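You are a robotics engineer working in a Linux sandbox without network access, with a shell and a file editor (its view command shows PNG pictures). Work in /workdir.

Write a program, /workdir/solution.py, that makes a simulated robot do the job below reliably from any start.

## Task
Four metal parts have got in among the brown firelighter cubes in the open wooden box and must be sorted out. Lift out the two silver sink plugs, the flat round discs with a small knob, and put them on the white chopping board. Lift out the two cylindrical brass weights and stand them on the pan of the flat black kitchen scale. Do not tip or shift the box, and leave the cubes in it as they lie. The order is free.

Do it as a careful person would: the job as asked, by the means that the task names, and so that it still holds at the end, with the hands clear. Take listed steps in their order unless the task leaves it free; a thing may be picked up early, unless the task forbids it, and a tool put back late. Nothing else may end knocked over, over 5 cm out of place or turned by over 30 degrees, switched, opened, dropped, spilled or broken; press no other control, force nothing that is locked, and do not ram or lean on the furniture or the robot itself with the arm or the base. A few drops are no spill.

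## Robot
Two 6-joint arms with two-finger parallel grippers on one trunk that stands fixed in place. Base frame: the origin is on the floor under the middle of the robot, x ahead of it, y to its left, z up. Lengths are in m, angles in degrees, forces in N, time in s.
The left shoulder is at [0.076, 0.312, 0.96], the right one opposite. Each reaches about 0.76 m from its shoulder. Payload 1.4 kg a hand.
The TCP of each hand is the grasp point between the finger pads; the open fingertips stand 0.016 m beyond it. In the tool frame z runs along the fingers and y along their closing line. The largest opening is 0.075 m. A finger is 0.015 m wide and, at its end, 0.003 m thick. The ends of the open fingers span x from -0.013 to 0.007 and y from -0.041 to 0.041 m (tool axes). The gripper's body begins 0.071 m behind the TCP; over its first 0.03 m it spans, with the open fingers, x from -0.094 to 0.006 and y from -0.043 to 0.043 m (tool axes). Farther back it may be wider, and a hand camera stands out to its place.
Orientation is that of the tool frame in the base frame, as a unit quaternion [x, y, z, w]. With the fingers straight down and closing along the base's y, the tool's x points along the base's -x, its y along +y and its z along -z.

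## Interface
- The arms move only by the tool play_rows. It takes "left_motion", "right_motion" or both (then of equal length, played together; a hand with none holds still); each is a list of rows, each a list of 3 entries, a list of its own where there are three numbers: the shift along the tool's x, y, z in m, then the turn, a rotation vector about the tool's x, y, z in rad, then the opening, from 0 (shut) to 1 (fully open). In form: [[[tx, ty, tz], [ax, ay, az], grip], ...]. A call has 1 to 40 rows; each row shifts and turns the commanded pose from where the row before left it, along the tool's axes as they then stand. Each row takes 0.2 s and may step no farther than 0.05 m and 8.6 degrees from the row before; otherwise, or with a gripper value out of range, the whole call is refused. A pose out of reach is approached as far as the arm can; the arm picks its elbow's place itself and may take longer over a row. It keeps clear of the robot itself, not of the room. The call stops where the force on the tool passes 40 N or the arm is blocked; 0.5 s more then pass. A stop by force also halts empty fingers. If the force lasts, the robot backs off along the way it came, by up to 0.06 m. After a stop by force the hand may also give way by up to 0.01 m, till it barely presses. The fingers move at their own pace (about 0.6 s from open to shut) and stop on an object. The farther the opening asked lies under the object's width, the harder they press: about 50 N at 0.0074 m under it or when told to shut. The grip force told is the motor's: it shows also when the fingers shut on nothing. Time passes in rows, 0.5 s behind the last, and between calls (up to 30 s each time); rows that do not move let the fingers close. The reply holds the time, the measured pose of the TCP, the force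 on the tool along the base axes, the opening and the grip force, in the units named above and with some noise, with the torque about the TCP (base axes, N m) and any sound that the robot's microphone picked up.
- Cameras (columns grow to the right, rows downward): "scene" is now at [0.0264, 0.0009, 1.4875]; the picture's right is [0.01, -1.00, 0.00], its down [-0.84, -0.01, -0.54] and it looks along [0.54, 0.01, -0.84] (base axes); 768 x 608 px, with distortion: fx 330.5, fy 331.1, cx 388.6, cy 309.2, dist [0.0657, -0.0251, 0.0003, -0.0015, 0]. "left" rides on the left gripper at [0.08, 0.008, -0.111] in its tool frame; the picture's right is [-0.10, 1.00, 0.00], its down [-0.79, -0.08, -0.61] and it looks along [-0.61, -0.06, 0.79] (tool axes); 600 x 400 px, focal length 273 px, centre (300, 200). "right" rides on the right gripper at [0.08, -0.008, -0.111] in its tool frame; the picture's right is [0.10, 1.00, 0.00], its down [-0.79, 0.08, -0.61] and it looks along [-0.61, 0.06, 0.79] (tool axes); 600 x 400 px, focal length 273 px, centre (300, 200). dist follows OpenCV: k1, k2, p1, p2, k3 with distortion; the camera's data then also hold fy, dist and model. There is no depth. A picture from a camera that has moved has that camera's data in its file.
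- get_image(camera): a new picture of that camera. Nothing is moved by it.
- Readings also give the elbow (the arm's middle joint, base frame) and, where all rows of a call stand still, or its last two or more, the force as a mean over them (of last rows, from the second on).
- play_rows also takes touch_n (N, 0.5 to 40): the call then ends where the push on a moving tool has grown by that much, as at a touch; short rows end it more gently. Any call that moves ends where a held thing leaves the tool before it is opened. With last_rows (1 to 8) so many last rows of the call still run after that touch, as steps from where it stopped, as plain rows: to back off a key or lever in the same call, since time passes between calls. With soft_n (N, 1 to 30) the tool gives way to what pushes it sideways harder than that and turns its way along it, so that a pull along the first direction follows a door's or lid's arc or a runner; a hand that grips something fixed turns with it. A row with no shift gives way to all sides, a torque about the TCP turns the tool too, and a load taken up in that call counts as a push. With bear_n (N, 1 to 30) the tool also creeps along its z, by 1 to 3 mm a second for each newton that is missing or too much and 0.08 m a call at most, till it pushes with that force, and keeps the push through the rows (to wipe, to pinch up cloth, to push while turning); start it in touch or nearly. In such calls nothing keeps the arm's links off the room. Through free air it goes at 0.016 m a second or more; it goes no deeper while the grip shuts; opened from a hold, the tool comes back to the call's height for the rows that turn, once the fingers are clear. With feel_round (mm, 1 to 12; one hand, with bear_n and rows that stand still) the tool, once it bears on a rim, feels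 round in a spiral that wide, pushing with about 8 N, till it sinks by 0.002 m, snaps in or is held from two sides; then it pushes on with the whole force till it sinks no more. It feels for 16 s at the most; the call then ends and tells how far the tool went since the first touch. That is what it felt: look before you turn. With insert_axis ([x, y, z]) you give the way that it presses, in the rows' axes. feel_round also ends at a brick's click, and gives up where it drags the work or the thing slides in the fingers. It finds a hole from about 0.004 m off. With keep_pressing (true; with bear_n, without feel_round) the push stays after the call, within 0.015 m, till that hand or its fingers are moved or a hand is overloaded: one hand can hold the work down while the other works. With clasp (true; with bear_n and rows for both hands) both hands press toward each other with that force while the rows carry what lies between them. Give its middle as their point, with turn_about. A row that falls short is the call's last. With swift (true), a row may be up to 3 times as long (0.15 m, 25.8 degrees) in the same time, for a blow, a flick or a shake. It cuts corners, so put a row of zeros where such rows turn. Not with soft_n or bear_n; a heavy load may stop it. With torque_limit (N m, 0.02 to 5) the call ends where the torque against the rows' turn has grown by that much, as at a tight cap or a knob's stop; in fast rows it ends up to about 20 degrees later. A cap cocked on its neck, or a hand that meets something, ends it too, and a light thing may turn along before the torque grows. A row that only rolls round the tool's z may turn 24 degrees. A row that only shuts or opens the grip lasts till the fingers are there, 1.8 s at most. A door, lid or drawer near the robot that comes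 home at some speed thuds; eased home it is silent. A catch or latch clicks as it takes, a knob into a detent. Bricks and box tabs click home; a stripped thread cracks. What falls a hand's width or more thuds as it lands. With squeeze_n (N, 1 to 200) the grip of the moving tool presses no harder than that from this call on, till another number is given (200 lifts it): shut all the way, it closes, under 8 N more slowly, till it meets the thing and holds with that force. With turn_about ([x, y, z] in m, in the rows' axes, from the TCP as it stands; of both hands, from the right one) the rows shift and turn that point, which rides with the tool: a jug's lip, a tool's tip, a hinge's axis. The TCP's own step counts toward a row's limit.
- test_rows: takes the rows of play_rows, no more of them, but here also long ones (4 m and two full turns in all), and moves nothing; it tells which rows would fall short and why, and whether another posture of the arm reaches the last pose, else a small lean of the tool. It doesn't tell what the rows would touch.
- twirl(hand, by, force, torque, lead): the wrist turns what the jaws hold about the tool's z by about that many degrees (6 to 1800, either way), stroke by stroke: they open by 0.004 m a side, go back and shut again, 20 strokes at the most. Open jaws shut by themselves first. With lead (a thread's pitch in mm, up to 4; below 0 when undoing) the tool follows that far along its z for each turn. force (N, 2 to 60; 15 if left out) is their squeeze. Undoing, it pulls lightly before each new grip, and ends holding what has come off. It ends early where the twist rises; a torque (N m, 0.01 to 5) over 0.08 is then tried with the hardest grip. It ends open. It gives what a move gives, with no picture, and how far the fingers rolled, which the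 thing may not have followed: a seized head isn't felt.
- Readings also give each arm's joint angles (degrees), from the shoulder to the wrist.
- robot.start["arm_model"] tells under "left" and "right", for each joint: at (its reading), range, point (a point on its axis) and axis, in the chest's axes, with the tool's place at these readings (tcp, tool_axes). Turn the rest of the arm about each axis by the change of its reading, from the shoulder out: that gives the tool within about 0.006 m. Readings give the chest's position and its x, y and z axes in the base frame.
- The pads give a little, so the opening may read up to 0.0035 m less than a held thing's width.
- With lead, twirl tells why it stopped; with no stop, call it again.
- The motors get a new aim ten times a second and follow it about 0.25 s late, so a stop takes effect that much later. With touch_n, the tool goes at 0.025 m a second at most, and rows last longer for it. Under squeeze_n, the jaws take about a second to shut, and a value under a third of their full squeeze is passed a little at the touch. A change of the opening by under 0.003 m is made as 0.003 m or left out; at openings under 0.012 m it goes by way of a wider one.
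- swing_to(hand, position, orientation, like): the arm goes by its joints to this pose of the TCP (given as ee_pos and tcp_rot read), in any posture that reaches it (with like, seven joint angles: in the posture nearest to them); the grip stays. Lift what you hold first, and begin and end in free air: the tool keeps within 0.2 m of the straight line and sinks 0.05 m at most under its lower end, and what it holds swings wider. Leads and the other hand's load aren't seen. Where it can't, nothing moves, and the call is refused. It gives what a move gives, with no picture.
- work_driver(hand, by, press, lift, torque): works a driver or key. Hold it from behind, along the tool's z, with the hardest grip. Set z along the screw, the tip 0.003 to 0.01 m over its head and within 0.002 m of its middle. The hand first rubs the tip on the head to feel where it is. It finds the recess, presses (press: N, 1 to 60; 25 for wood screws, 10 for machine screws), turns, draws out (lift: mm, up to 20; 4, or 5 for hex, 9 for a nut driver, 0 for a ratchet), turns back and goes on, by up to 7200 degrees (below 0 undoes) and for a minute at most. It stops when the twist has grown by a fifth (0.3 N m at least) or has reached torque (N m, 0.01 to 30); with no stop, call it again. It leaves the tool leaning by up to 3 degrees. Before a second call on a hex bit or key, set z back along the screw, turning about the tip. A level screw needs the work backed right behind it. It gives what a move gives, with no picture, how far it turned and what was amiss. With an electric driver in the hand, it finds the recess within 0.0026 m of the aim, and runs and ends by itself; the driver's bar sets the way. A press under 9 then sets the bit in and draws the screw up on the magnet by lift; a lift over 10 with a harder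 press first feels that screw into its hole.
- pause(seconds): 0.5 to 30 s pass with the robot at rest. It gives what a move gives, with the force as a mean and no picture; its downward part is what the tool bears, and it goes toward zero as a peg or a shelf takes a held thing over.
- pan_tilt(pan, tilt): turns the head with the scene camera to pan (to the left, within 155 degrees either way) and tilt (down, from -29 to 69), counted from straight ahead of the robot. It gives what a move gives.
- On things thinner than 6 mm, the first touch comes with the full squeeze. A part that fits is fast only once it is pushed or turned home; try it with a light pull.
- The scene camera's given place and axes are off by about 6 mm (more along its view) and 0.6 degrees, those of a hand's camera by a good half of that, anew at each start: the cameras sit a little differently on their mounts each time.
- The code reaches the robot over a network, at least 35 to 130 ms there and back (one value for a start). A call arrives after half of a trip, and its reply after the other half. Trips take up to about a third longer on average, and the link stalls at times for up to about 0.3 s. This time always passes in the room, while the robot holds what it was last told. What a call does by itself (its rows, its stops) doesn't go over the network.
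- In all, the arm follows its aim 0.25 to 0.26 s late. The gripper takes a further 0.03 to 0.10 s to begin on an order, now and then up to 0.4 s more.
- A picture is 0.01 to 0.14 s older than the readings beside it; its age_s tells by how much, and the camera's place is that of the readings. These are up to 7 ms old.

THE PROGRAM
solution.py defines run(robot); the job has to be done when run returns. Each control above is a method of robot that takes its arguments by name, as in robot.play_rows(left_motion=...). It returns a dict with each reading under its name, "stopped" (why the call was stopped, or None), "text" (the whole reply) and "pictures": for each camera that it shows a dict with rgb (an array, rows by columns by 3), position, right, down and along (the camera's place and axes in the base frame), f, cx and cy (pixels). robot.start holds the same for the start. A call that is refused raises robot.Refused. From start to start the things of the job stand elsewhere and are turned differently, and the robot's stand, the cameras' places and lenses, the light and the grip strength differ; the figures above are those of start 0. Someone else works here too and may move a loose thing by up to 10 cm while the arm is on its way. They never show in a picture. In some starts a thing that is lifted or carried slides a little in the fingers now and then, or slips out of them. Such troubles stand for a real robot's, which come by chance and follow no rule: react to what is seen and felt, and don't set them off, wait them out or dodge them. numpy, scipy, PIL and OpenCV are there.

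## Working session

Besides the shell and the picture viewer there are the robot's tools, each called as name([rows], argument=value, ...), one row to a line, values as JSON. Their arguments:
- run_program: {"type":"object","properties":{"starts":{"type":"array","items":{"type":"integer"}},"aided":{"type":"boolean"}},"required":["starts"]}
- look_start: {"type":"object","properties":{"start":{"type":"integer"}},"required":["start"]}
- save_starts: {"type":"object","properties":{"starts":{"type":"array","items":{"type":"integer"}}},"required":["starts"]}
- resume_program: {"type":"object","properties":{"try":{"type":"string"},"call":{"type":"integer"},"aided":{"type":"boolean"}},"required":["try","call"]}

Start 0 reads:
clock: 0.0
left_ee_pos: [0.2362, 0.4634, 1.0348]
left_tcp_rot: [-0.003, 1.0, 0.005, -0.001]
left_wrist_force: [0.6, 0.3, -1.0]
left_ft_torque: [0.0, -0.03, -0.01]
left_width: 0.0749
left_finger_force: 0.0
left_joint angles: [-36.2, 1.3, 0.0, 90.8, 87.6, 90.6, -35.9]
left_elbow: [0.0812, 0.3151, 1.224]
right_ee_pos: [0.3744, -0.4087, 0.8851]
right_tcp_rot: [-0.003, 1.0, -0.002, -0.007]
right_wrist_force: [-0.4, 0.6, 1.1]
right_ft_torque: [0.0, 0.0, 0.0]
right_width: 0.0749
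right_finger_force: 0.0
right_joint angles: [-16.7, 26.1, 0.0, 94.4, 60.3, 90.4, -17.0]
right_elbow: [0.1899, -0.339, 1.197]
chest position: [-0.0001, 0.0001, 0.9599]
chest axes: [[1.0, 0.0, 0.0], [0.0, 1.0, 0.0], [0.0, 0.0, 1.0]]
head pan, tilt: [0.6, 57.6]
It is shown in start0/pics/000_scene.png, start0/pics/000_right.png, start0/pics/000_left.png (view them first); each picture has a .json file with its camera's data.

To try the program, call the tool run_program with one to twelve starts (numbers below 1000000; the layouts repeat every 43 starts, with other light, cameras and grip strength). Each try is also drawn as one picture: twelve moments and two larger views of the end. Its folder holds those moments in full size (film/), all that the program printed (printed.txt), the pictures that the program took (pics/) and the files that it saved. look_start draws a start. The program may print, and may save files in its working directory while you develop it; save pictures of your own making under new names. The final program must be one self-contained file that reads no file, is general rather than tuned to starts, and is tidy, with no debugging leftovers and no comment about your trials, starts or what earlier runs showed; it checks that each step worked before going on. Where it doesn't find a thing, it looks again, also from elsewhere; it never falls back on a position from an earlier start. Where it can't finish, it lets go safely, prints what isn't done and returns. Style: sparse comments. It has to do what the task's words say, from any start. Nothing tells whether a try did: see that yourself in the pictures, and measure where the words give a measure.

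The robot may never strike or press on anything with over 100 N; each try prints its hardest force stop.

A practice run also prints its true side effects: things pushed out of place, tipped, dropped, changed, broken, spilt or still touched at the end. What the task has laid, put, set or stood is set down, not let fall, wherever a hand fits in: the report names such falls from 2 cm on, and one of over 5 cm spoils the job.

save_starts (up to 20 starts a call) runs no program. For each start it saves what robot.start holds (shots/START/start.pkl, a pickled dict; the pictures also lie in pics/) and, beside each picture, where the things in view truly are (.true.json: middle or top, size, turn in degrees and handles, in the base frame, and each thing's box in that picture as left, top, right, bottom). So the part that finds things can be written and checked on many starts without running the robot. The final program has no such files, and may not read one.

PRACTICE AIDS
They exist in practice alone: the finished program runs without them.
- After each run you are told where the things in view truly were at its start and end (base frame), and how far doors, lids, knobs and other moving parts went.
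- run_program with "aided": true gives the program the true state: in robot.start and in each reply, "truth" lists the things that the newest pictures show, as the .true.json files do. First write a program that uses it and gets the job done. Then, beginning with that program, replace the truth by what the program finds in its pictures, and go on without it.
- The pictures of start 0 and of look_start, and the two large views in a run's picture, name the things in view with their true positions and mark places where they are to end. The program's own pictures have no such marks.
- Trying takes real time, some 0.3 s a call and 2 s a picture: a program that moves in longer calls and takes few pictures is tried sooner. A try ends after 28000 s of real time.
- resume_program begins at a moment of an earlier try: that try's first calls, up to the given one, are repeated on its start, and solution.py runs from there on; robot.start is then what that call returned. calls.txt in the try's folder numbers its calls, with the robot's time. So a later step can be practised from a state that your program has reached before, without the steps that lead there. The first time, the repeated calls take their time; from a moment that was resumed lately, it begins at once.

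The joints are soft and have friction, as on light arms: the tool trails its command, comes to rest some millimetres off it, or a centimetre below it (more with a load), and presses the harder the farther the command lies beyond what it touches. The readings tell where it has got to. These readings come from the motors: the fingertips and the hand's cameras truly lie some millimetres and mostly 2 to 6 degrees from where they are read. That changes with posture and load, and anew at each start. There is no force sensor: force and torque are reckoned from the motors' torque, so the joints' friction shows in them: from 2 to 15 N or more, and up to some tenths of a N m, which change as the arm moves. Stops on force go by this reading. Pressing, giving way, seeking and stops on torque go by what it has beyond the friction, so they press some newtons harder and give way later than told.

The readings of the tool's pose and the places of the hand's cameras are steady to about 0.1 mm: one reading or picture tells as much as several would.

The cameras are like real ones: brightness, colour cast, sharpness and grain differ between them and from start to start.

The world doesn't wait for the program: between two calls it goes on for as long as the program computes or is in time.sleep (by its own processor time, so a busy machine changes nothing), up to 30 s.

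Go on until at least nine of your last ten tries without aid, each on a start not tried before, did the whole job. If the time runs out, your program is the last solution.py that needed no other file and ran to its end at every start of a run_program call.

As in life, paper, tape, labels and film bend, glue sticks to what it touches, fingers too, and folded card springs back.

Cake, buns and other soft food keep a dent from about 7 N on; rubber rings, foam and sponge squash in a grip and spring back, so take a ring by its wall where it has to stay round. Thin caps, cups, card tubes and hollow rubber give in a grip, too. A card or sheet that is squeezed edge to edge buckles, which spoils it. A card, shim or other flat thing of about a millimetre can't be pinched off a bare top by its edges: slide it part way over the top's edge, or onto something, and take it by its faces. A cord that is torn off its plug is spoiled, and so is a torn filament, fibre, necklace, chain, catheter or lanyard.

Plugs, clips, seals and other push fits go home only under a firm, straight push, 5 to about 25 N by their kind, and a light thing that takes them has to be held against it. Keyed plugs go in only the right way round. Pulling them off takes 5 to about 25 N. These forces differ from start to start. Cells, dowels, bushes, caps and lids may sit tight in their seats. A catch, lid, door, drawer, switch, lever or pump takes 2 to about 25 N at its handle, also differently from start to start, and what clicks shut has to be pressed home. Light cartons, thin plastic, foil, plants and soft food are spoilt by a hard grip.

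```bash
cd /workdir; ls -laR . | head -50; cat start0/pics/*.json; nproc; free -g; python3 -c "import cv2, numpy, scipy; print(cv2.__version__, numpy.__version__, scipy.__version__)"; pip list 2>/dev/null
```

```text
.:
total 16
drwxr-xr-x  4 agent agent 4096 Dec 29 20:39 .
drwxr-xr-x 22 root  root  4096 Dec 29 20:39 ..
drwxr-xr-x  2 agent agent 4096 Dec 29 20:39 pics
drwxr-xr-x  3 agent agent 4096 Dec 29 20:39 start0

./pics:
total 8
drwxr-xr-x 2 agent agent 4096 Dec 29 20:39 .
drwxr-xr-x 4 agent agent 4096 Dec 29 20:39 ..

./start0:
total 12
drwxr-xr-x 3 agent agent 4096 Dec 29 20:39 .
drwxr-xr-x 4 agent agent 4096 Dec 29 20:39 ..
drwxr-xr-x 2 agent agent 4096 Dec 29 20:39 pics

./start0/pics:
total 1356
drwxr-xr-x 2 agent agent   4096 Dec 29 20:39 .
drwxr-xr-x 3 agent agent   4096 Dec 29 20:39 ..
-rw-r--r-- 1 agent agent    197 Jan  1  1970 000_left.json
-rw-r--r-- 1 agent agent 331064 Jan  1  1970 000_left.png
-rw-r--r-- 1 agent agent    199 Jan  1  1970 000_right.json
-rw-r--r-- 1 agent agent 320990 Jan  1  1970 000_right.png
-rw-r--r-- 1 agent agent    277 Jan  1  1970 000_scene.json
-rw-r--r-- 1 agent agent 711030 Jan  1  1970 000_scene.png
{"position": [0.1561, 0.469, 1.1462], "right": [0.0904, 0.9958, 0.0112], "down": [0.789, -0.0785, 0.6093], "along": [0.6076, -0.0463, -0.7929], "f": 272.9, "cx": 300.0, "cy": 200.0, "age_s": 0.017}{"position": [0.2957, -0.4166, 0.9967], "right": [-0.1041, 0.9946, -0.001], "down": [0.7954, 0.0839, 0.6003], "along": [0.5971, 0.0617, -0.7998], "f": 272.9, "cx": 300.0, "cy": 200.0, "age_s": 0.024}{"position": [0.0264, 0.0009, 1.4875], "right": [0.0113, -0.9999, 0.0], "down": [-0.8443, -0.0096, -0.5357], "along": [0.5357, 0.0061, -0.8444], "f": 330.5, "cx": 388.6, "cy": 309.2, "fy": 331.1, "dist": [0.0657, -0.0251, 0.0003, -0.0015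, 0], "model": "radial", "age_s": 0.039}2
               total        used        free      shared  buff/cache   available
Mem:               3           0           3           0           0           3
Swap:              0           0           0
4.12.0 2.3.5 1.16.1
```

View /workdir/start0/pics/000_scene.png

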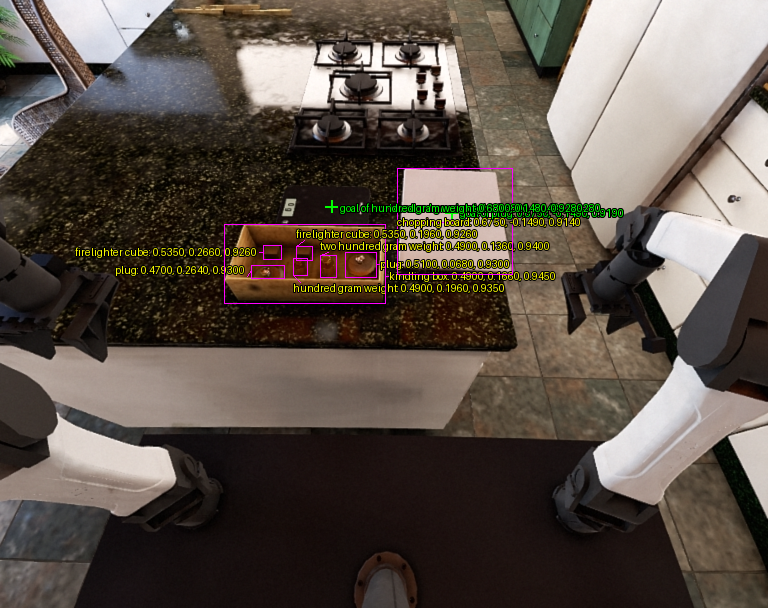

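View /workdir/start0/pics/000_right.png

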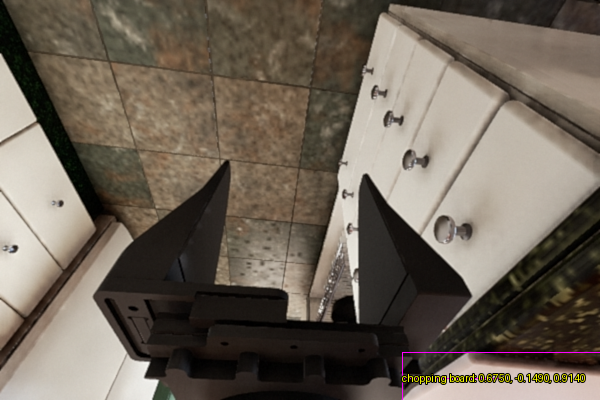

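View /workdir/start0/pics/000_left.png

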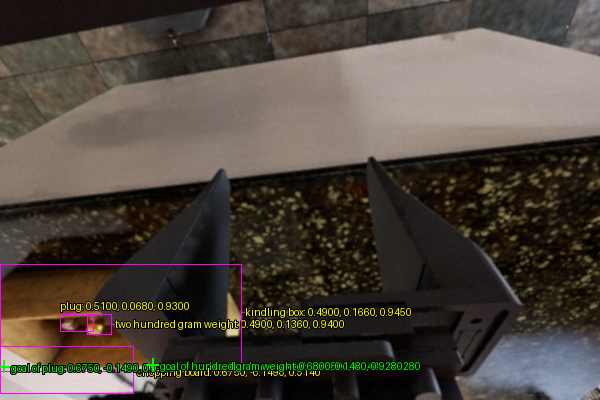

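save_starts(starts=[0,1,2,3,4,5,6,7,8,9,10,11,12,13,14,15,16,17,18,19])

```text
shots/0: start.pkl, pics/000_scene.true.json, pics/000_right.true.json, pics/000_left.true.json
shots/1: start.pkl, pics/000_scene.true.json, pics/000_right.true.json, pics/000_left.true.json
shots/2: start.pkl, pics/000_scene.true.json, pics/000_right.true.json, pics/000_left.true.json
shots/3: start.pkl, pics/000_scene.true.json, pics/000_right.true.json, pics/000_left.true.json
shots/4: start.pkl, pics/000_scene.true.json, pics/000_right.true.json, pics/000_left.true.json
shots/5: start.pkl, pics/000_scene.true.json, pics/000_right.true.json, pics/000_left.true.json
shots/6: start.pkl, pics/000_scene.true.json, pics/000_right.true.json, pics/000_left.true.json
shots/7: start.pkl, pics/000_scene.true.json, pics/000_right.true.json, pics/000_left.true.json
shots/8: start.pkl, pics/000_scene.true.json, pics/000_right.true.json, pics/000_left.true.json
shots/9: start.pkl, pics/000_scene.true.json, pics/000_right.true.json, pics/000_left.true.json
shots/10: start.pkl, pics/000_scene.true.json, pics/000_right.true.json, pics/000_left.true.json
shots/11: start.pkl, pics/000_scene.true.json, pics/000_right.true.json, pics/000_left.true.json
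shots/12: start.pkl, pics/000_scene.true.json, pics/000_right.true.json, pics/000_left.true.json
shots/13: start.pkl, pics/000_scene.true.json, pics/000_right.true.json, pics/000_left.true.json
shots/14: start.pkl, pics/000_scene.true.json, pics/000_right.true.json, pics/000_left.true.json
shots/15: start.pkl, pics/000_scene.true.json, pics/000_right.true.json, pics/000_left.true.json
shots/16: start.pkl, pics/000_scene.true.json, pics/000_right.true.json, pics/000_left.true.json
shots/17: start.pkl, pics/000_scene.true.json, pics/000_right.true.json, pics/000_left.true.json
shots/18: start.pkl, pics/000_scene.true.json, pics/000_right.true.json, pics/000_left.true.json
shots/19: start.pkl, pics/000_scene.true.json, pics/000_right.true.json, pics/000_left.true.json
```

```bash
cd /workdir; ls shots/0 shots/0/pics; cat shots/0/pics/000_scene.true.json; echo; python3 -c "
import pickle, pprint
s=pickle.load(open('shots/0/start.pkl','rb'))
for k,v in s.items():
    if k=='pictures':
        for c,p in v.items(): print(c,{a:(b if a!='rgb' else b.shape) for a,b in p.items()})
    else: print(k, ':', end=' '); pprint.pprint(v,width=200)
"
```

```text
shots/0:
pics
start.pkl

shots/0/pics:
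000_left.json
000_left.png
000_left.true.json
000_right.json
000_right.png
000_right.true.json
000_scene.json
000_scene.png
000_scene.true.json
{"time_s": 0.0, "things": [{"name": "plug", "centre": [0.47, 0.264, 0.93], "size": [0.068, 0.068, 0.027], "yaw": 90.0, "tilt": 0, "foot_top_z": [0.917, 0.944], "handles": [[0.47, 0.264, 0.939]], "box": [251, 265, 284, 278]}, {"name": "chopping board", "top": [0.675, -0.149, 0.919], "size": [0.2, 0.3], "yaw": 90.0}, {"name": "plug", "centre": [0.51, 0.068, 0.93], "size": [0.068, 0.068, 0.027], "yaw": 90.0, "tilt": 0, "foot_top_z": [0.917, 0.944], "handles": [[0.51, 0.068, 0.939]], "box": [345, 252, 376, 277]}, {"name": "two hundred gram weight", "centre": [0.49, 0.136, 0.94], "size": [0.031, 0.031, 0.045], "yaw": 90.0, "tilt": 0, "foot_top_z": [0.917, 0.962], "box": [320, 255, 336, 277]}, {"name": "kitchen scale pan", "top": [0.68, 0.148, 0.928], "size": [0.146, 0.14], "yaw": 180.0}, {"name": "hundred gram weight", "centre": [0.49, 0.196, 0.935], "size": [0.024, 0.024, 0.036], "yaw": 90.0, "tilt": 0, "foot_top_z": [0.917, 0.953], "box": [293, 258, 307, 275]}, {"name": "firelighter cube", "centre": [0.535, 0.266, 0.926], "size": [0.03, 0.026, 0.018], "yaw": 90.0, "tilt": 0, "foot_top_z": [0.917, 0.935], "box": [263, 245, 281, 259]}, {"name": "kindling box", "centre": [0.49, 0.166, 0.945], "size": [0.15, 0.3, 0.07], "yaw": -180.0, "tilt": 0, "foot_top_z": [0.91, 0.98], "box": [224, 224, 385, 303]}, {"name": "chopping board", "centre": [0.675, -0.149, 0.914], "size": [0.25, 0.35, 0.009], "yaw": 87.0, "tilt": 0, "foot_top_z": [0.91, 0.919], "box": [397, 168, 512, 274]}, {"name": "firelighter cube", "centre": [0.535, 0.196, 0.926], "size": [0.03, 0.026, 0.018], "yaw": 90.0, "tilt": 0, "foot_top_z": [0.917, 0.935], "box": [296, 246, 312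, 260]}]}
stopped : None
text : ('clock: 0.0\n'
 'left_ee_pos: [0.2362, 0.4634, 1.0348]\n'
 'left_tcp_rot: [-0.003, 1.0, 0.005, -0.001]\n'
 'left_wrist_force: [0.6, 0.3, -1.0]\n'
 'left_ft_torque: [0.0, -0.03, -0.01]\n'
 'left_width: 0.0749\n'
 'left_finger_force: 0.0\n'
 'left_joint angles: [-36.2, 1.3, 0.0, 90.8, 87.6, 90.6, -35.9]\n'
 'left_elbow: [0.0812, 0.3151, 1.224]\n'
 'right_ee_pos: [0.3744, -0.4087, 0.8851]\n'
 'right_tcp_rot: [-0.003, 1.0, -0.002, -0.007]\n'
 'right_wrist_force: [-0.4, 0.6, 1.1]\n'
 'right_ft_torque: [0.0, 0.0, 0.0]\n'
 'right_width: 0.0749\n'
 'right_finger_force: 0.0\n'
 'right_joint angles: [-16.7, 26.1, 0.0, 94.4, 60.3, 90.4, -17.0]\n'
 'right_elbow: [0.1899, -0.339, 1.197]\n'
 'chest position: [-0.0001, 0.0001, 0.9599]\n'
 'chest axes: [[1.0, 0.0, 0.0], [0.0, 1.0, 0.0], [0.0, 0.0, 1.0]]\n'
 'head pan, tilt: [0.6, 57.6]')
clock : 0.0
left_ee_pos : [0.2362, 0.4634, 1.0348]
left_tcp_rot : [-0.003, 1.0, 0.005, -0.001]
left_wrist_force : [0.6, 0.3, -1.0]
left_ft_torque : [0.0, -0.03, -0.01]
left_width : 0.0749
left_finger_force : 0.0
left_joint angles : [-36.2, 1.3, 0.0, 90.8, 87.6, 90.6, -35.9]
left_elbow : [0.0812, 0.3151, 1.224]
right_ee_pos : [0.3744, -0.4087, 0.8851]
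right_tcp_rot : [-0.003, 1.0, -0.002, -0.007]
right_wrist_force : [-0.4, 0.6, 1.1]
right_ft_torque : [0.0, 0.0, 0.0]
right_width : 0.0749
right_finger_force : 0.0
right_joint angles : [-16.7, 26.1, 0.0, 94.4, 60.3, 90.4, -17.0]
right_elbow : [0.1899, -0.339, 1.197]
chest position : [-0.0001, 0.0001, 0.9599]
chest axes : [[1.0, 0.0, 0.0], [0.0, 1.0, 0.0], [0.0, 0.0, 1.0]]
head pan, tilt : [0.6, 57.6]
scene {'position': array([2.6400e-02, 9.0000e-04, 1.4875e+00]), 'right': array([ 0.0113, -0.9999,  0.    ]), 'down': array([-0.8443, -0.0096, -0.5357]), 'along': array([ 0.5357,  0.0061, -0.8444]), 'f': 330.5, 'cx': 388.6, 'cy': 309.2, 'fy': 331.1, 'dist': array([ 0.0657, -0.0251,  0.0003, -0.0015,  0.    ]), 'model': 'radial', 'age_s': 0.039, 'rgb': (608, 768, 3)}
right {'position': array([ 0.2957, -0.4166,  0.9967]), 'right': array([-0.1041,  0.9946, -0.001 ]), 'down': array([0.7954, 0.0839, 0.6003]), 'along': array([ 0.5971,  0.0617, -0.7998]), 'f': 272.9, 'cx': 300.0, 'cy': 200.0, 'age_s': 0.024, 'rgb': (400, 600, 3)}
left {'position': array([0.1561, 0.469 , 1.1462]), 'right': array([0.0904, 0.9958, 0.0112]), 'down': array([ 0.789 , -0.0785,  0.6093]), 'along': array([ 0.6076, -0.0463, -0.7929]), 'f': 272.9, 'cx': 300.0, 'cy': 200.0, 'age_s': 0.017, 'rgb': (400, 600, 3)}
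arm_model : {'left': {'at': [-36.21, 1.31, 0.0, 90.79, 87.62, 90.59, -35.89],
          'axis': [[0.0, 0.0, -1.0], [-0.5908, 0.8068, 0.0], [0.0, 0.0, 0.0], [-0.5908, 0.8068, 0.0], [-0.5908, 0.8068, 0.0], [0.8068, 0.5908, 0.0048], [0.0021, -0.0111, 0.9999]],
          'point': [[0.06, 0.3, -0.0409], [0.0762, 0.3118, 0.0], [0.0762, 0.3118, 0.0], [0.081, 0.3154, 0.2639], [0.2804, 0.4613, 0.3149], [0.3125, 0.4849, 0.2411], [0.2806, 0.4619, 0.2056]],
          'range': [[-148.0, 173.0], [-88.0, 118.0], [0.0, 0.0], [2.0, 175.0], [-88.0, 88.0], [2.0, 178.0], [-118.0, 118.0]],
          'slides': [False, False, False, False, False, False, False],
          'tcp': [0.2363, 0.4632, 0.0747],
          'tool_axes': [[-1.0, -0.0056, 0.0021], [-0.0056, 0.9999, 0.0111], [-0.0021, 0.0111, -0.9999]]},
 'right': {'at': [-16.69, 26.05, 0.0, 94.4, 60.28, 90.39, -16.99],
           'axis': [[0.0, 0.0, 1.0], [0.2871, 0.9579, 0.0], [0.0, 0.0, 0.0], [0.2871, 0.9579, 0.0], [0.2871, 0.9579, 0.0], [-0.9578, 0.2871, 0.0128], [-0.0142, -0.0028, -0.9999]],
           'point': [[0.06, -0.3, -0.0409], [0.0792, -0.3057, 0.0], [0.0792, -0.3057, 0.0], [0.1902, -0.339, 0.2372], [0.4217, -0.4084, 0.1647], [0.4586, -0.4195, 0.0902], [0.4203, -0.4082, 0.0554]],
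           'range': [[-148.0, 173.0], [-88.0, 118.0], [0.0, 0.0], [2.0, 175.0], [-88.0, 88.0], [2.0, 178.0], [-118.0, 118.0]],
           'slides': [False, False, False, False, False, False, False],
           'tcp': [0.3744, -0.4088, -0.0749],
           'tool_axes': [[-0.9999, -0.0053, 0.0142], [-0.0053, 1.0, -0.0027], [-0.0142, -0.0028, -0.9999]]}}
```

save_starts(starts=[20,21,22,23,24,25,26,27,28,29,30,31,32,33,34,35,36,37,38,39])

```text
shots/20: start.pkl, pics/000_scene.true.json, pics/000_right.true.json, pics/000_left.true.json
shots/21: start.pkl, pics/000_scene.true.json, pics/000_right.true.json, pics/000_left.true.json
shots/22: start.pkl, pics/000_scene.true.json, pics/000_right.true.json, pics/000_left.true.json
shots/23: start.pkl, pics/000_scene.true.json, pics/000_right.true.json, pics/000_left.true.json
shots/24: start.pkl, pics/000_scene.true.json, pics/000_right.true.json, pics/000_left.true.json
shots/25: start.pkl, pics/000_scene.true.json, pics/000_right.true.json, pics/000_left.true.json
shots/26: start.pkl, pics/000_scene.true.json, pics/000_right.true.json, pics/000_left.true.json
shots/27: start.pkl, pics/000_scene.true.json, pics/000_right.true.json, pics/000_left.true.json
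shots/28: start.pkl, pics/000_scene.true.json, pics/000_right.true.json, pics/000_left.true.json
shots/29: start.pkl, pics/000_scene.true.json, pics/000_right.true.json, pics/000_left.true.json
shots/30: start.pkl, pics/000_scene.true.json, pics/000_right.true.json, pics/000_left.true.json
shots/31: start.pkl, pics/000_scene.true.json, pics/000_right.true.json, pics/000_left.true.json
shots/32: start.pkl, pics/000_scene.true.json, pics/000_right.true.json, pics/000_left.true.json
shots/33: start.pkl, pics/000_scene.true.json, pics/000_right.true.json, pics/000_left.true.json
shots/34: start.pkl, pics/000_scene.true.json, pics/000_right.true.json, pics/000_left.true.json
shots/35: start.pkl, pics/000_scene.true.json, pics/000_right.true.json, pics/000_left.true.json
shots/36: start.pkl, pics/000_scene.true.json, pics/000_right.true.json, pics/000_left.true.json
shots/37: start.pkl, pics/000_scene.true.json, pics/000_right.true.json, pics/000_left.true.json
shots/38: start.pkl, pics/000_scene.true.json, pics/000_right.true.json, pics/000_left.true.json
shots/39: start.pkl, pics/000_scene.true.json, pics/000_right.true.json, pics/000_left.true.json
```

```bash
cd /workdir; cat > /tmp/sum.py <<'E'
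import pickle, json, glob
for i in range(40):
    s=pickle.load(open(f'shots/{i}/start.pkl','rb'))
    t=json.load(open(f'shots/{i}/pics/000_scene.true.json'))['things']
    print(i, 'L',s['left_ee_pos'],'R',s['right_ee_pos'],'chest',s['chest position'],'head',s['head pan, tilt'], 'cam', s['pictures']['scene']['position'])
    for o in sorted(t,key=lambda o:o['name']):
        if 'top' in o and 'board' in o['name']: continue
        print('    ',o['name'][:22].ljust(22),o.get('centre',o.get('top')),o['size'],o['yaw'],o.get('foot_top_z'))
E
python3 /tmp/sum.py | head -150
```

```text
0 L [0.2362, 0.4634, 1.0348] R [0.3744, -0.4087, 0.8851] chest [-0.0001, 0.0001, 0.9599] head [0.6, 57.6] cam [2.6400e-02 9.0000e-04 1.4875e+00]
     chopping board         [0.675, -0.149, 0.914] [0.25, 0.35, 0.009] 87.0 [0.91, 0.919]
     firelighter cube       [0.535, 0.266, 0.926] [0.03, 0.026, 0.018] 90.0 [0.917, 0.935]
     firelighter cube       [0.535, 0.196, 0.926] [0.03, 0.026, 0.018] 90.0 [0.917, 0.935]
     hundred gram weight    [0.49, 0.196, 0.935] [0.024, 0.024, 0.036] 90.0 [0.917, 0.953]
     kindling box           [0.49, 0.166, 0.945] [0.15, 0.3, 0.07] -180.0 [0.91, 0.98]
     kitchen scale pan      [0.68, 0.148, 0.928] [0.146, 0.14] 180.0 None
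     plug                   [0.47, 0.264, 0.93] [0.068, 0.068, 0.027] 90.0 [0.917, 0.944]
     plug                   [0.51, 0.068, 0.93] [0.068, 0.068, 0.027] 90.0 [0.917, 0.944]
     two hundred gram weigh [0.49, 0.136, 0.94] [0.031, 0.031, 0.045] 90.0 [0.917, 0.962]
1 L [0.306, 0.299, 1.0334] R [0.2373, -0.4618, 1.0342] chest [0.0, 0.0001, 0.96] head [0.7, 58.0] cam [2.600e-02 8.000e-04 1.487e+00]
     chopping board         [0.49, -0.215, 0.914] [0.25, 0.35, 0.009] -82.0 [0.91, 0.919]
     firelighter cube       [0.446, 0.23, 0.926] [0.03, 0.026, 0.018] 90.0 [0.917, 0.935]
     firelighter cube       [0.446, 0.16, 0.926] [0.03, 0.026, 0.018] 90.0 [0.917, 0.935]
     firelighter cube       [0.356, 0.1, 0.926] [0.03, 0.026, 0.018] 90.0 [0.917, 0.935]
     hundred gram weight    [0.401, 0.16, 0.935] [0.024, 0.024, 0.036] 90.0 [0.917, 0.953]
     kindling box           [0.401, 0.13, 0.945] [0.15, 0.3, 0.07] -180.0 [0.91, 0.98]
     kitchen scale          [0.591, 0.13, 0.919] [0.17, 0.22, 0.018] -180.0 [0.91, 0.928]
     kitchen scale pan      [0.591, 0.112, 0.928] [0.146, 0.14] -180.0 NoneTraceback (most recent call last):
  File "/tmp/sum.py", line 8, in <module>
    print('    ',o['name'][:22].ljust(22),o.get('centre',o.get('top')),o['size'],o['yaw'],o.get('foot_top_z'))
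                                                                       ~^^^^^^^^
KeyError: 'size'
```

```bash
cd /workdir; mkdir -p v; cat > /tmp/m.py <<'E'
import pickle, cv2, numpy as np
for k in range(4):
    ims=[]
    for i in range(k*12,min(40,k*12+12)):
        s=pickle.load(open(f'shots/{i}/start.pkl','rb'))
        im=s['pictures']['scene']['rgb'][:,:,::-1].copy()
        im=cv2.resize(im,None,fx=0.65,fy=0.65,interpolation=cv2.INTER_AREA)
        cv2.putText(im,str(i),(5,25),0,0.9,(0,255,255),2)
        ims.append(im)
    while len(ims)%4: ims.append(ims[0]*0)
    cv2.imwrite(f'v/sc{k}.jpg',np.vstack([np.hstack(ims[j:j+4]) for j in range(0,len(ims),4)]))
E
python3 /tmp/m.py
```

```text
(no output)
```

View /workdir/v/sc0.jpg

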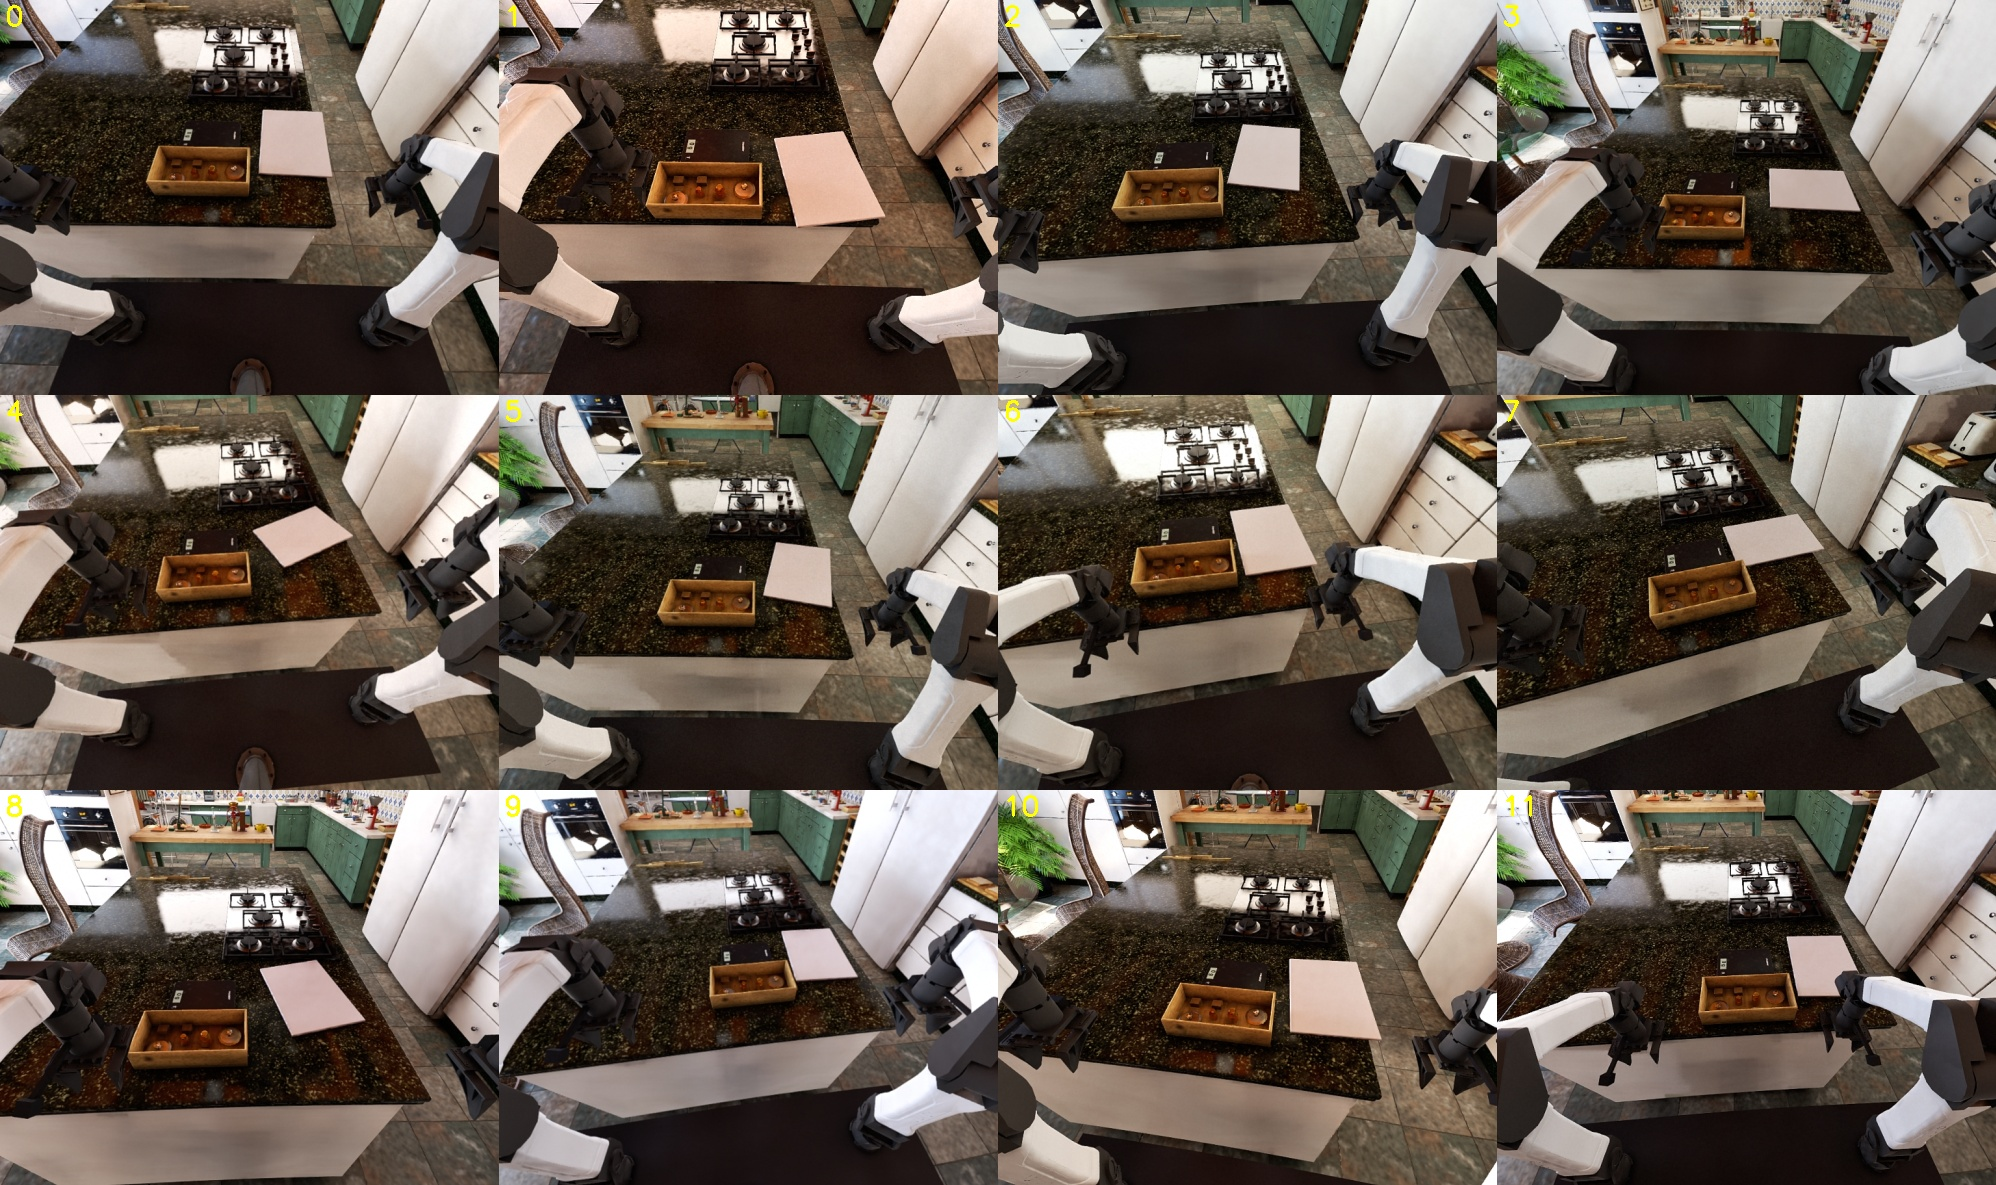

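```bash
cd /workdir; cat > /tmp/sum.py <<'E'
import pickle, json, glob, numpy as np
np.set_printoptions(precision=3,suppress=True)
names=set()
for i in range(40):
    s=pickle.load(open(f'shots/{i}/start.pkl','rb'))
    t=json.load(open(f'shots/{i}/pics/000_scene.true.json'))['things']
    names|={o['name'] for o in t}
    box=[o for o in t if o['name']=='kindling box'][0]
    a=np.radians(box['yaw']); R=np.array([[np.cos(a),np.sin(a)],[-np.sin(a),np.cos(a)]])
    bd=[o for o in t if o['name']=='chopping board' and 'centre' in o][0]
    rel=lambda o:np.round(R@(np.array(o.get('centre',o.get('top'))[:2])-box['centre'][:2])*1000).astype(int).tolist()
    print(i,'box',box['centre'],box['yaw'],'board',bd['centre'][:2],bd['yaw'],'L',np.array(s['left_ee_pos']).round(2),'R',np.array(s['right_ee_pos']).round(2),'chz',s['chest position'][2],s['head pan, tilt'])
    print('      ',[(o['name'][:3]+o['name'][-3:],*rel(o)) for o in sorted(t,key=lambda o:o['name']) if o['name'] not in('kindling box','chopping board') and ('centre' in o or 'top' in o)])
print(names)
E
python3 /tmp/sum.py; python3 -c "
import json
for o in json.load(open('/workdir/shots/1/pics/000_scene.true.json'))['things']: print(o)"
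```

```text
0 box [0.49, 0.166, 0.945] -180.0 board [0.675, -0.149] 87.0 L [0.24 0.46 1.03] R [ 0.37 -0.41  0.89] chz 0.9599 [0.6, 57.6]
       [('firube', -45, -100), ('firube', -45, -30), ('hunght', 0, -30), ('kitpan', -190, 18), ('plulug', 20, -98), ('plulug', -20, 98), ('twoght', 0, 30)]
1 box [0.401, 0.13, 0.945] -180.0 board [0.49, -0.215] -82.0 L [0.31 0.3  1.03] R [ 0.24 -0.46  1.03] chz 0.96 [0.7, 58.0]
       [('firube', -45, -100), ('firube', -45, -30), ('firube', 45, 30), ('hunght', 0, -30), ('kitale', -190, 0), ('kitpan', -190, 18), ('kitton', -135, -86), ('plulug', 20, -98), ('plulug', -20, 98), ('twoght', 0, 30)]
2 box [0.49, 0.204, 0.945] -180.0 board [0.695, -0.116] 79.0 L [0.24 0.46 1.03] R [ 0.38 -0.41  0.89] chz 0.96 [-3.4, 53.1]
       [('firube', -45, -100), ('firube', -45, -30), ('hunght', 0, -30), ('islwer', -120, 320), ('islwer', -120, 320), ('kitpan', -190, 18), ('kitton', -135, -86), ('plulug', 20, -98), ('plulug', -20, 98), ('twoght', 0, 30)]
{'name': 'plug', 'centre': [0.381, 0.228, 0.93], 'size': [0.068, 0.068, 0.027], 'yaw': 90.0, 'tilt': 0, 'foot_top_z': [0.917, 0.944], 'handles': [[0.381, 0.228, 0.939]], 'box': [254, 292, 291, 314]}
{'name': 'chopping board', 'top': [0.49, -0.215, 0.919], 'size': [0.2, 0.3], 'yaw': -79.0}
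{'name': 'plug', 'centre': [0.421, 0.032, 0.93], 'size': [0.068, 0.068, 0.027], 'yaw': 90.0, 'tilt': 0, 'foot_top_z': [0.917, 0.944], 'handles': [[0.421, 0.032, 0.939]], 'box': [360, 277, 394, 307]}
{'name': 'two hundred gram weight', 'centre': [0.401, 0.1, 0.94], 'size': [0.031, 0.031, 0.045], 'yaw': 90.0, 'tilt': 0, 'foot_top_z': [0.917, 0.962], 'box': [332, 283, 350, 307]}
{'name': 'kitchen scale pan', 'top': [0.591, 0.112, 0.928], 'size': [0.146, 0.14], 'yaw': -180.0}
{'name': 'hundred gram weight', 'centre': [0.401, 0.16, 0.935], 'size': [0.024, 0.024, 0.036], 'yaw': 90.0, 'tilt': 0, 'foot_top_z': [0.917, 0.953], 'box': [302, 287, 317, 305]}
{'name': 'firelighter cube', 'centre': [0.446, 0.23, 0.926], 'size': [0.03, 0.026, 0.018], 'yaw': 90.0, 'tilt': 0, 'foot_top_z': [0.917, 0.935], 'box': [267, 271, 286, 286]}
{'name': 'kindling box', 'centre': [0.401, 0.13, 0.945], 'size': [0.15, 0.3, 0.07], 'yaw': -180.0, 'tilt': 0, 'foot_top_z': [0.91, 0.98], 'box': [225, 249, 405, 337]}
{'name': 'firelighter cube', 'centre': [0.446, 0.16, 0.926], 'size': [0.03, 0.026, 0.018], 'yaw': 90.0, 'tilt': 0, 'foot_top_z': [0.917, 0.935], 'box': [303, 271, 322, 287]}
{'name': 'firelighter cube', 'centre': [0.356, 0.1, 0.926], 'size': [0.03, 0.026, 0.018], 'yaw': 90.0, 'tilt': 0, 'foot_top_z': [0.917, 0.935], 'box': [331, 310, 348, 314]}
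{'name': 'kitchen scale tare button', 'centre': [0.536, 0.216, 0.929], 'handles': [[0.536, 0.216, 0.931]], 'moves': 'slides', 'axis': [0.0, 0.0, -1.0], 'now': -0.0, 'shut_open': [0.0, 0.002], 'box': [287, 240, 296, 247]}
{'name': 'kitchen scale', 'centre': [0.591, 0.13, 0.919], 'size': [0.17, 0.22, 0.018], 'yaw': -180.0, 'tilt': 0, 'foot_top_z': [0.91, 0.928], 'box': [279, 198, 385, 250]}
{'name': 'chopping board', 'centre': [0.49, -0.215, 0.914], 'size': [0.25, 0.35, 0.009], 'yaw': -82.0, 'tilt': 0, 'foot_top_z': [0.91, 0.919], 'box': [423, 201, 595, 351]}Traceback (most recent call last):
  File "/tmp/sum.py", line 10, in <module>
    bd=[o for o in t if o['name']=='chopping board' and 'centre' in o][0]
       ~~~~~~~~~~~~~~~~~~~~~~~~~~~~~~~~~~~~~~~~~~~~~~~~~~~~~~~~~~~~~~~^^^
IndexError: list index out of range
```

```bash
cd /workdir; sed -i "s/ and 'centre' in o\]\[0\]/][-1]; bd.setdefault('centre',bd.get('top'))/" /tmp/sum.py; python3 /tmp/sum.py | grep -v "^  " ; python3 /tmp/sum.py | grep "^  " | tr -d '[]' | sed 's/), /)\n/g' | sed 's/^ *//' | sort | uniq -c | sort -rn | head -40
```

```text
0 box [0.49, 0.166, 0.945] -180.0 board [0.675, -0.149] 87.0 L [0.24 0.46 1.03] R [ 0.37 -0.41  0.89] chz 0.9599 [0.6, 57.6]
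1 box [0.401, 0.13, 0.945] -180.0 board [0.49, -0.215] -82.0 L [0.31 0.3  1.03] R [ 0.24 -0.46  1.03] chz 0.96 [0.7, 58.0]
2 box [0.49, 0.204, 0.945] -180.0 board [0.695, -0.116] 79.0 L [0.24 0.46 1.03] R [ 0.38 -0.41  0.89] chz 0.96 [-3.4, 53.1]
3 box [0.49, 0.172, 0.945] -180.0 board [0.684, -0.257] -179.0 L [0.31 0.3  1.03] R [ 0.24 -0.46  1.03] chz 0.9602 [1.3, 46.3]
4 box [0.49, 0.126, 0.945] -180.0 board [0.72, -0.266] 28.0 L [0.3  0.3  1.03] R [ 0.24 -0.47  1.03] chz 0.96 [-4.2, 56.5]
5 box [0.49, 0.153, 0.945] -180.0 board [0.696, -0.185] 79.0 L [0.24 0.46 1.03] R [ 0.38 -0.41  0.88] chz 0.96 [1.1, 48.6]
6 box [0.54, 0.112, 0.945] -180.0 board [0.682, -0.185] 93.0 L [0.31 0.3  0.88] R [ 0.3  -0.3   0.88] chz 0.96 [-8.7, 55.1]
7 box [0.49, -0.007, 0.945] -180.0 board [0.718, -0.319] -176.0 L [0.31 0.3  1.03] R [ 0.24 -0.46  1.03] chz 0.9602 [-16.8, 52.3]
8 box [0.49, 0.15, 0.945] -180.0 board [0.708, -0.216] -74.0 L [0.31 0.3  1.03] R [ 0.24 -0.46  1.03] chz 0.9601 [-1.7, 41.3]
9 box [0.539, -0.07, 0.945] -180.0 board [0.724, -0.385] 90.0 L [0.31 0.3  1.03] R [ 0.24 -0.46  1.03] chz 0.9599 [-7.1, 49.3]
10 box [0.49, 0.173, 0.945] -180.0 board [0.648, -0.147] -88.0 L [0.24 0.46 1.03] R [ 0.38 -0.41  0.88] chz 0.96 [8.7, 45.6]
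11 box [0.476, -0.02, 0.945] -180.0 board [0.661, -0.335] 87.0 L [0.31 0.3  0.89] R [ 0.31 -0.3   0.88] chz 0.9601 [-2.9, 49.9]
12 box [0.7, 0.007, 0.945] 135.0 board [0.576, -0.312] 45.0 L [0.39 0.3  0.89] R [ 0.38 -0.41  0.89] chz 0.9598 [-6.7, 43.4]
13 box [0.49, 0.196, 0.945] -180.0 board [0.61, -0.178] 107.0 L [0.24 0.46 1.03] R [ 0.38 -0.41  0.89] chz 0.96 [1.4, 54.1]
14 box [0.432, 0.08, 0.945] -180.0 board [0.714, -0.228] 85.0 L [0.3  0.3  0.89] R [ 0.31 -0.3   0.88] chz 0.9599 [-13.3, 50.8]
15 box [0.49, 0.131, 0.945] -180.0 board [0.664, -0.221] 113.0 L [0.3  0.3  1.03] R [ 0.24 -0.46  1.03] chz 0.96 [-1.0, 48.6]
16 box [0.417, 0.13, 0.945] -180.0 board [0.505, -0.245] 96.0 L [0.32 0.3  1.03] R [ 0.24 -0.46  1.03] chz 0.9598 [-1.7, 57.8]
17 box [0.49, 0.14, 0.945] -180.0 board [0.752, -0.206] 5.0 L [0.31 0.3  1.03] R [ 0.24 -0.46  1.03] chz 0.9601 [4.1, 46.2]
18 box [0.54, 0.02, 0.945] -180.0 board [0.706, -0.286] -84.0 L [0.31 0.3  0.89] R [ 0.31 -0.3   0.88] chz 0.9599 [-0.5, 40.4]
19 box [0.697, 0.004, 0.945] 135.0 board [0.548, -0.306] 45.0 L [0.39 0.3  0.89] R [ 0.29 -0.38  0.88] chz 0.9599 [-9.6, 40.3]
20 box [0.49, 0.183, 0.945] -180.0 board [0.694, -0.183] 101.0 L [0.31 0.3  1.03] R [ 0.24 -0.46  1.03] chz 0.9601 [-4.8, 40.1]
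21 box [0.476, 0.13, 0.945] -180.0 board [0.642, -0.163] -89.0 L [0.3  0.25 0.89] R [ 0.31 -0.3   0.88] chz 0.9598 [-4.7, 36.8]
22 box [0.639, 0.111, 0.945] 135.0 board [0.605, -0.337] -120.0 L [0.4  0.3  0.88] R [ 0.29 -0.38  0.88] chz 0.9601 [2.3, 48.6]
23 box [0.54, 0.214, 0.945] -180.0 board [0.725, -0.101] 87.0 L [0.31 0.3  0.89] R [ 0.4  -0.3   0.88] chz 0.96 [5.5, 51.0]
24 box [0.49, 0.162, 0.945] -180.0 board [0.624, -0.182] 104.0 L [0.24 0.46 1.03] R [ 0.38 -0.41  0.89] chz 0.9601 [1.4, 49.4]
25 box [0.606, 0.054, 0.945] 135.0 board [0.505, -0.28] -138.0 L [0.4  0.3  0.89] R [ 0.29 -0.38  0.88] chz 0.9601 [-11.8, 58.7]
26 box [0.535, 0.03, 0.945] -180.0 board [0.72, -0.285] 90.0 L [0.31 0.3  1.03] R [ 0.24 -0.47  1.03] chz 0.96 [-8.8, 42.5]
27 box [0.394, 0.13, 0.945] -180.0 board [0.676, -0.207] -165.0 L [0.24 0.46 1.03] R [ 0.38 -0.41  0.89] chz 0.9601 [5.2, 47.8]
28 box [0.538, 0.18, 0.945] -180.0 board [0.617, -0.166] -180.0 L [0.31 0.3  0.89] R [ 0.4  -0.3   0.88] chz 0.9599 [-2.4, 46.0]
29 box [0.52, 0.23, 0.945] -180.0 board [0.633, -0.139] 80.0 L [0.24 0.46 1.03] R [ 0.38 -0.41  0.88] chz 0.9599 [-4.8, 56.8]
30 box [0.49, 0.141, 0.945] -180.0 board [0.632, -0.251] 27.0 L [0.31 0.3  1.03] R [ 0.24 -0.46  1.03] chz 0.96 [-11.7, 40.6]
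31 box [0.49, 0.14, 0.945] -180.0 board [0.613, -0.169] 94.0 L [0.32 0.3  1.03] R [ 0.24 -0.46  1.03] chz 0.9599 [-1.4, 39.0]
32 box [0.413, 0.08, 0.945] -180.0 board [0.586, -0.283] -82.0 L [0.31 0.3  1.03] R [ 0.24 -0.46  1.03] chz 0.9599 [1.7, 43.8]
33 box [0.49, 0.114, 0.945] -180.0 board [0.69, -0.234] 96.0 L [0.31 0.3  1.03] R [ 0.24 -0.46  1.03] chz 0.9601 [-11.1, 40.3]
34 box [0.68, 0.07, 0.945] 135.0 board [0.565, -0.299] 56.0 L [0.39 0.3  0.89] R [ 0.29 -0.38  0.88] chz 0.9599 [-17.7, 52.1]
     34 ('kitpan', -190, 18)
     34 ('hunght', 0, -30)
     33 ('plulug', 20, -98)
     33 ('firube', -45, -100)
     32 ('twoght', 0, 30)
     32 ('plulug', -20, 98)
     32 ('firube', -45, -30)
     25 ('kitton', -135, -86)
     17 ('firube', 45, 30)
     16 ('kitale', -190, 0)
      2 ('twoght', 1, 30)
      2 ('plulug', 21, -98)
      2 ('plulug', -19, 98)
      2 ('islwer', -237, 247)
      2 ('islwer', -228, 246)
      2 ('islwer', -216, 246)
      2 ('islwer', -179, 247)
      2 ('islwer', -120, 320)
      2 ('islwer', -120, 312)
      2 ('islwer', -120, 278)
      2 ('islwer', -120, 216)
      2 ('islwer', -120, 212)
      2 ('islwer', -120, 183)
      2 ('firube', 46, 30)
      1 ('twoght', 0, 31)
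      1 ('plulug', -20, 99)
      1 ('kitpan', -190, 19)
      1 ('islwer', -222, 246)
      1 ('islwer', -184, 246)
      1 ('islwer', -120, 219)
      1 ('islwer', -120, 186)
      1 ('islwer', -120, 180)
      1 ('islwer', -120, 178)
      1 ('hunght', 1, -30)Traceback (most recent call last):
  File "/tmp/sum.py", line 8, in <module>
    box=[o for o in t if o['name']=='kindling box'][0]
        ~~~~~~~~~~~~~~~~~~~~~~~~~~~~~~~~~~~~~~~~~~~^^^
IndexError: list index out of range
Traceback (most recent call last):
  File "/tmp/sum.py", line 8, in <module>
    box=[o for o in t if o['name']=='kindling box'][0]
        ~~~~~~~~~~~~~~~~~~~~~~~~~~~~~~~~~~~~~~~~~~~^^^
IndexError: list index out of range
```

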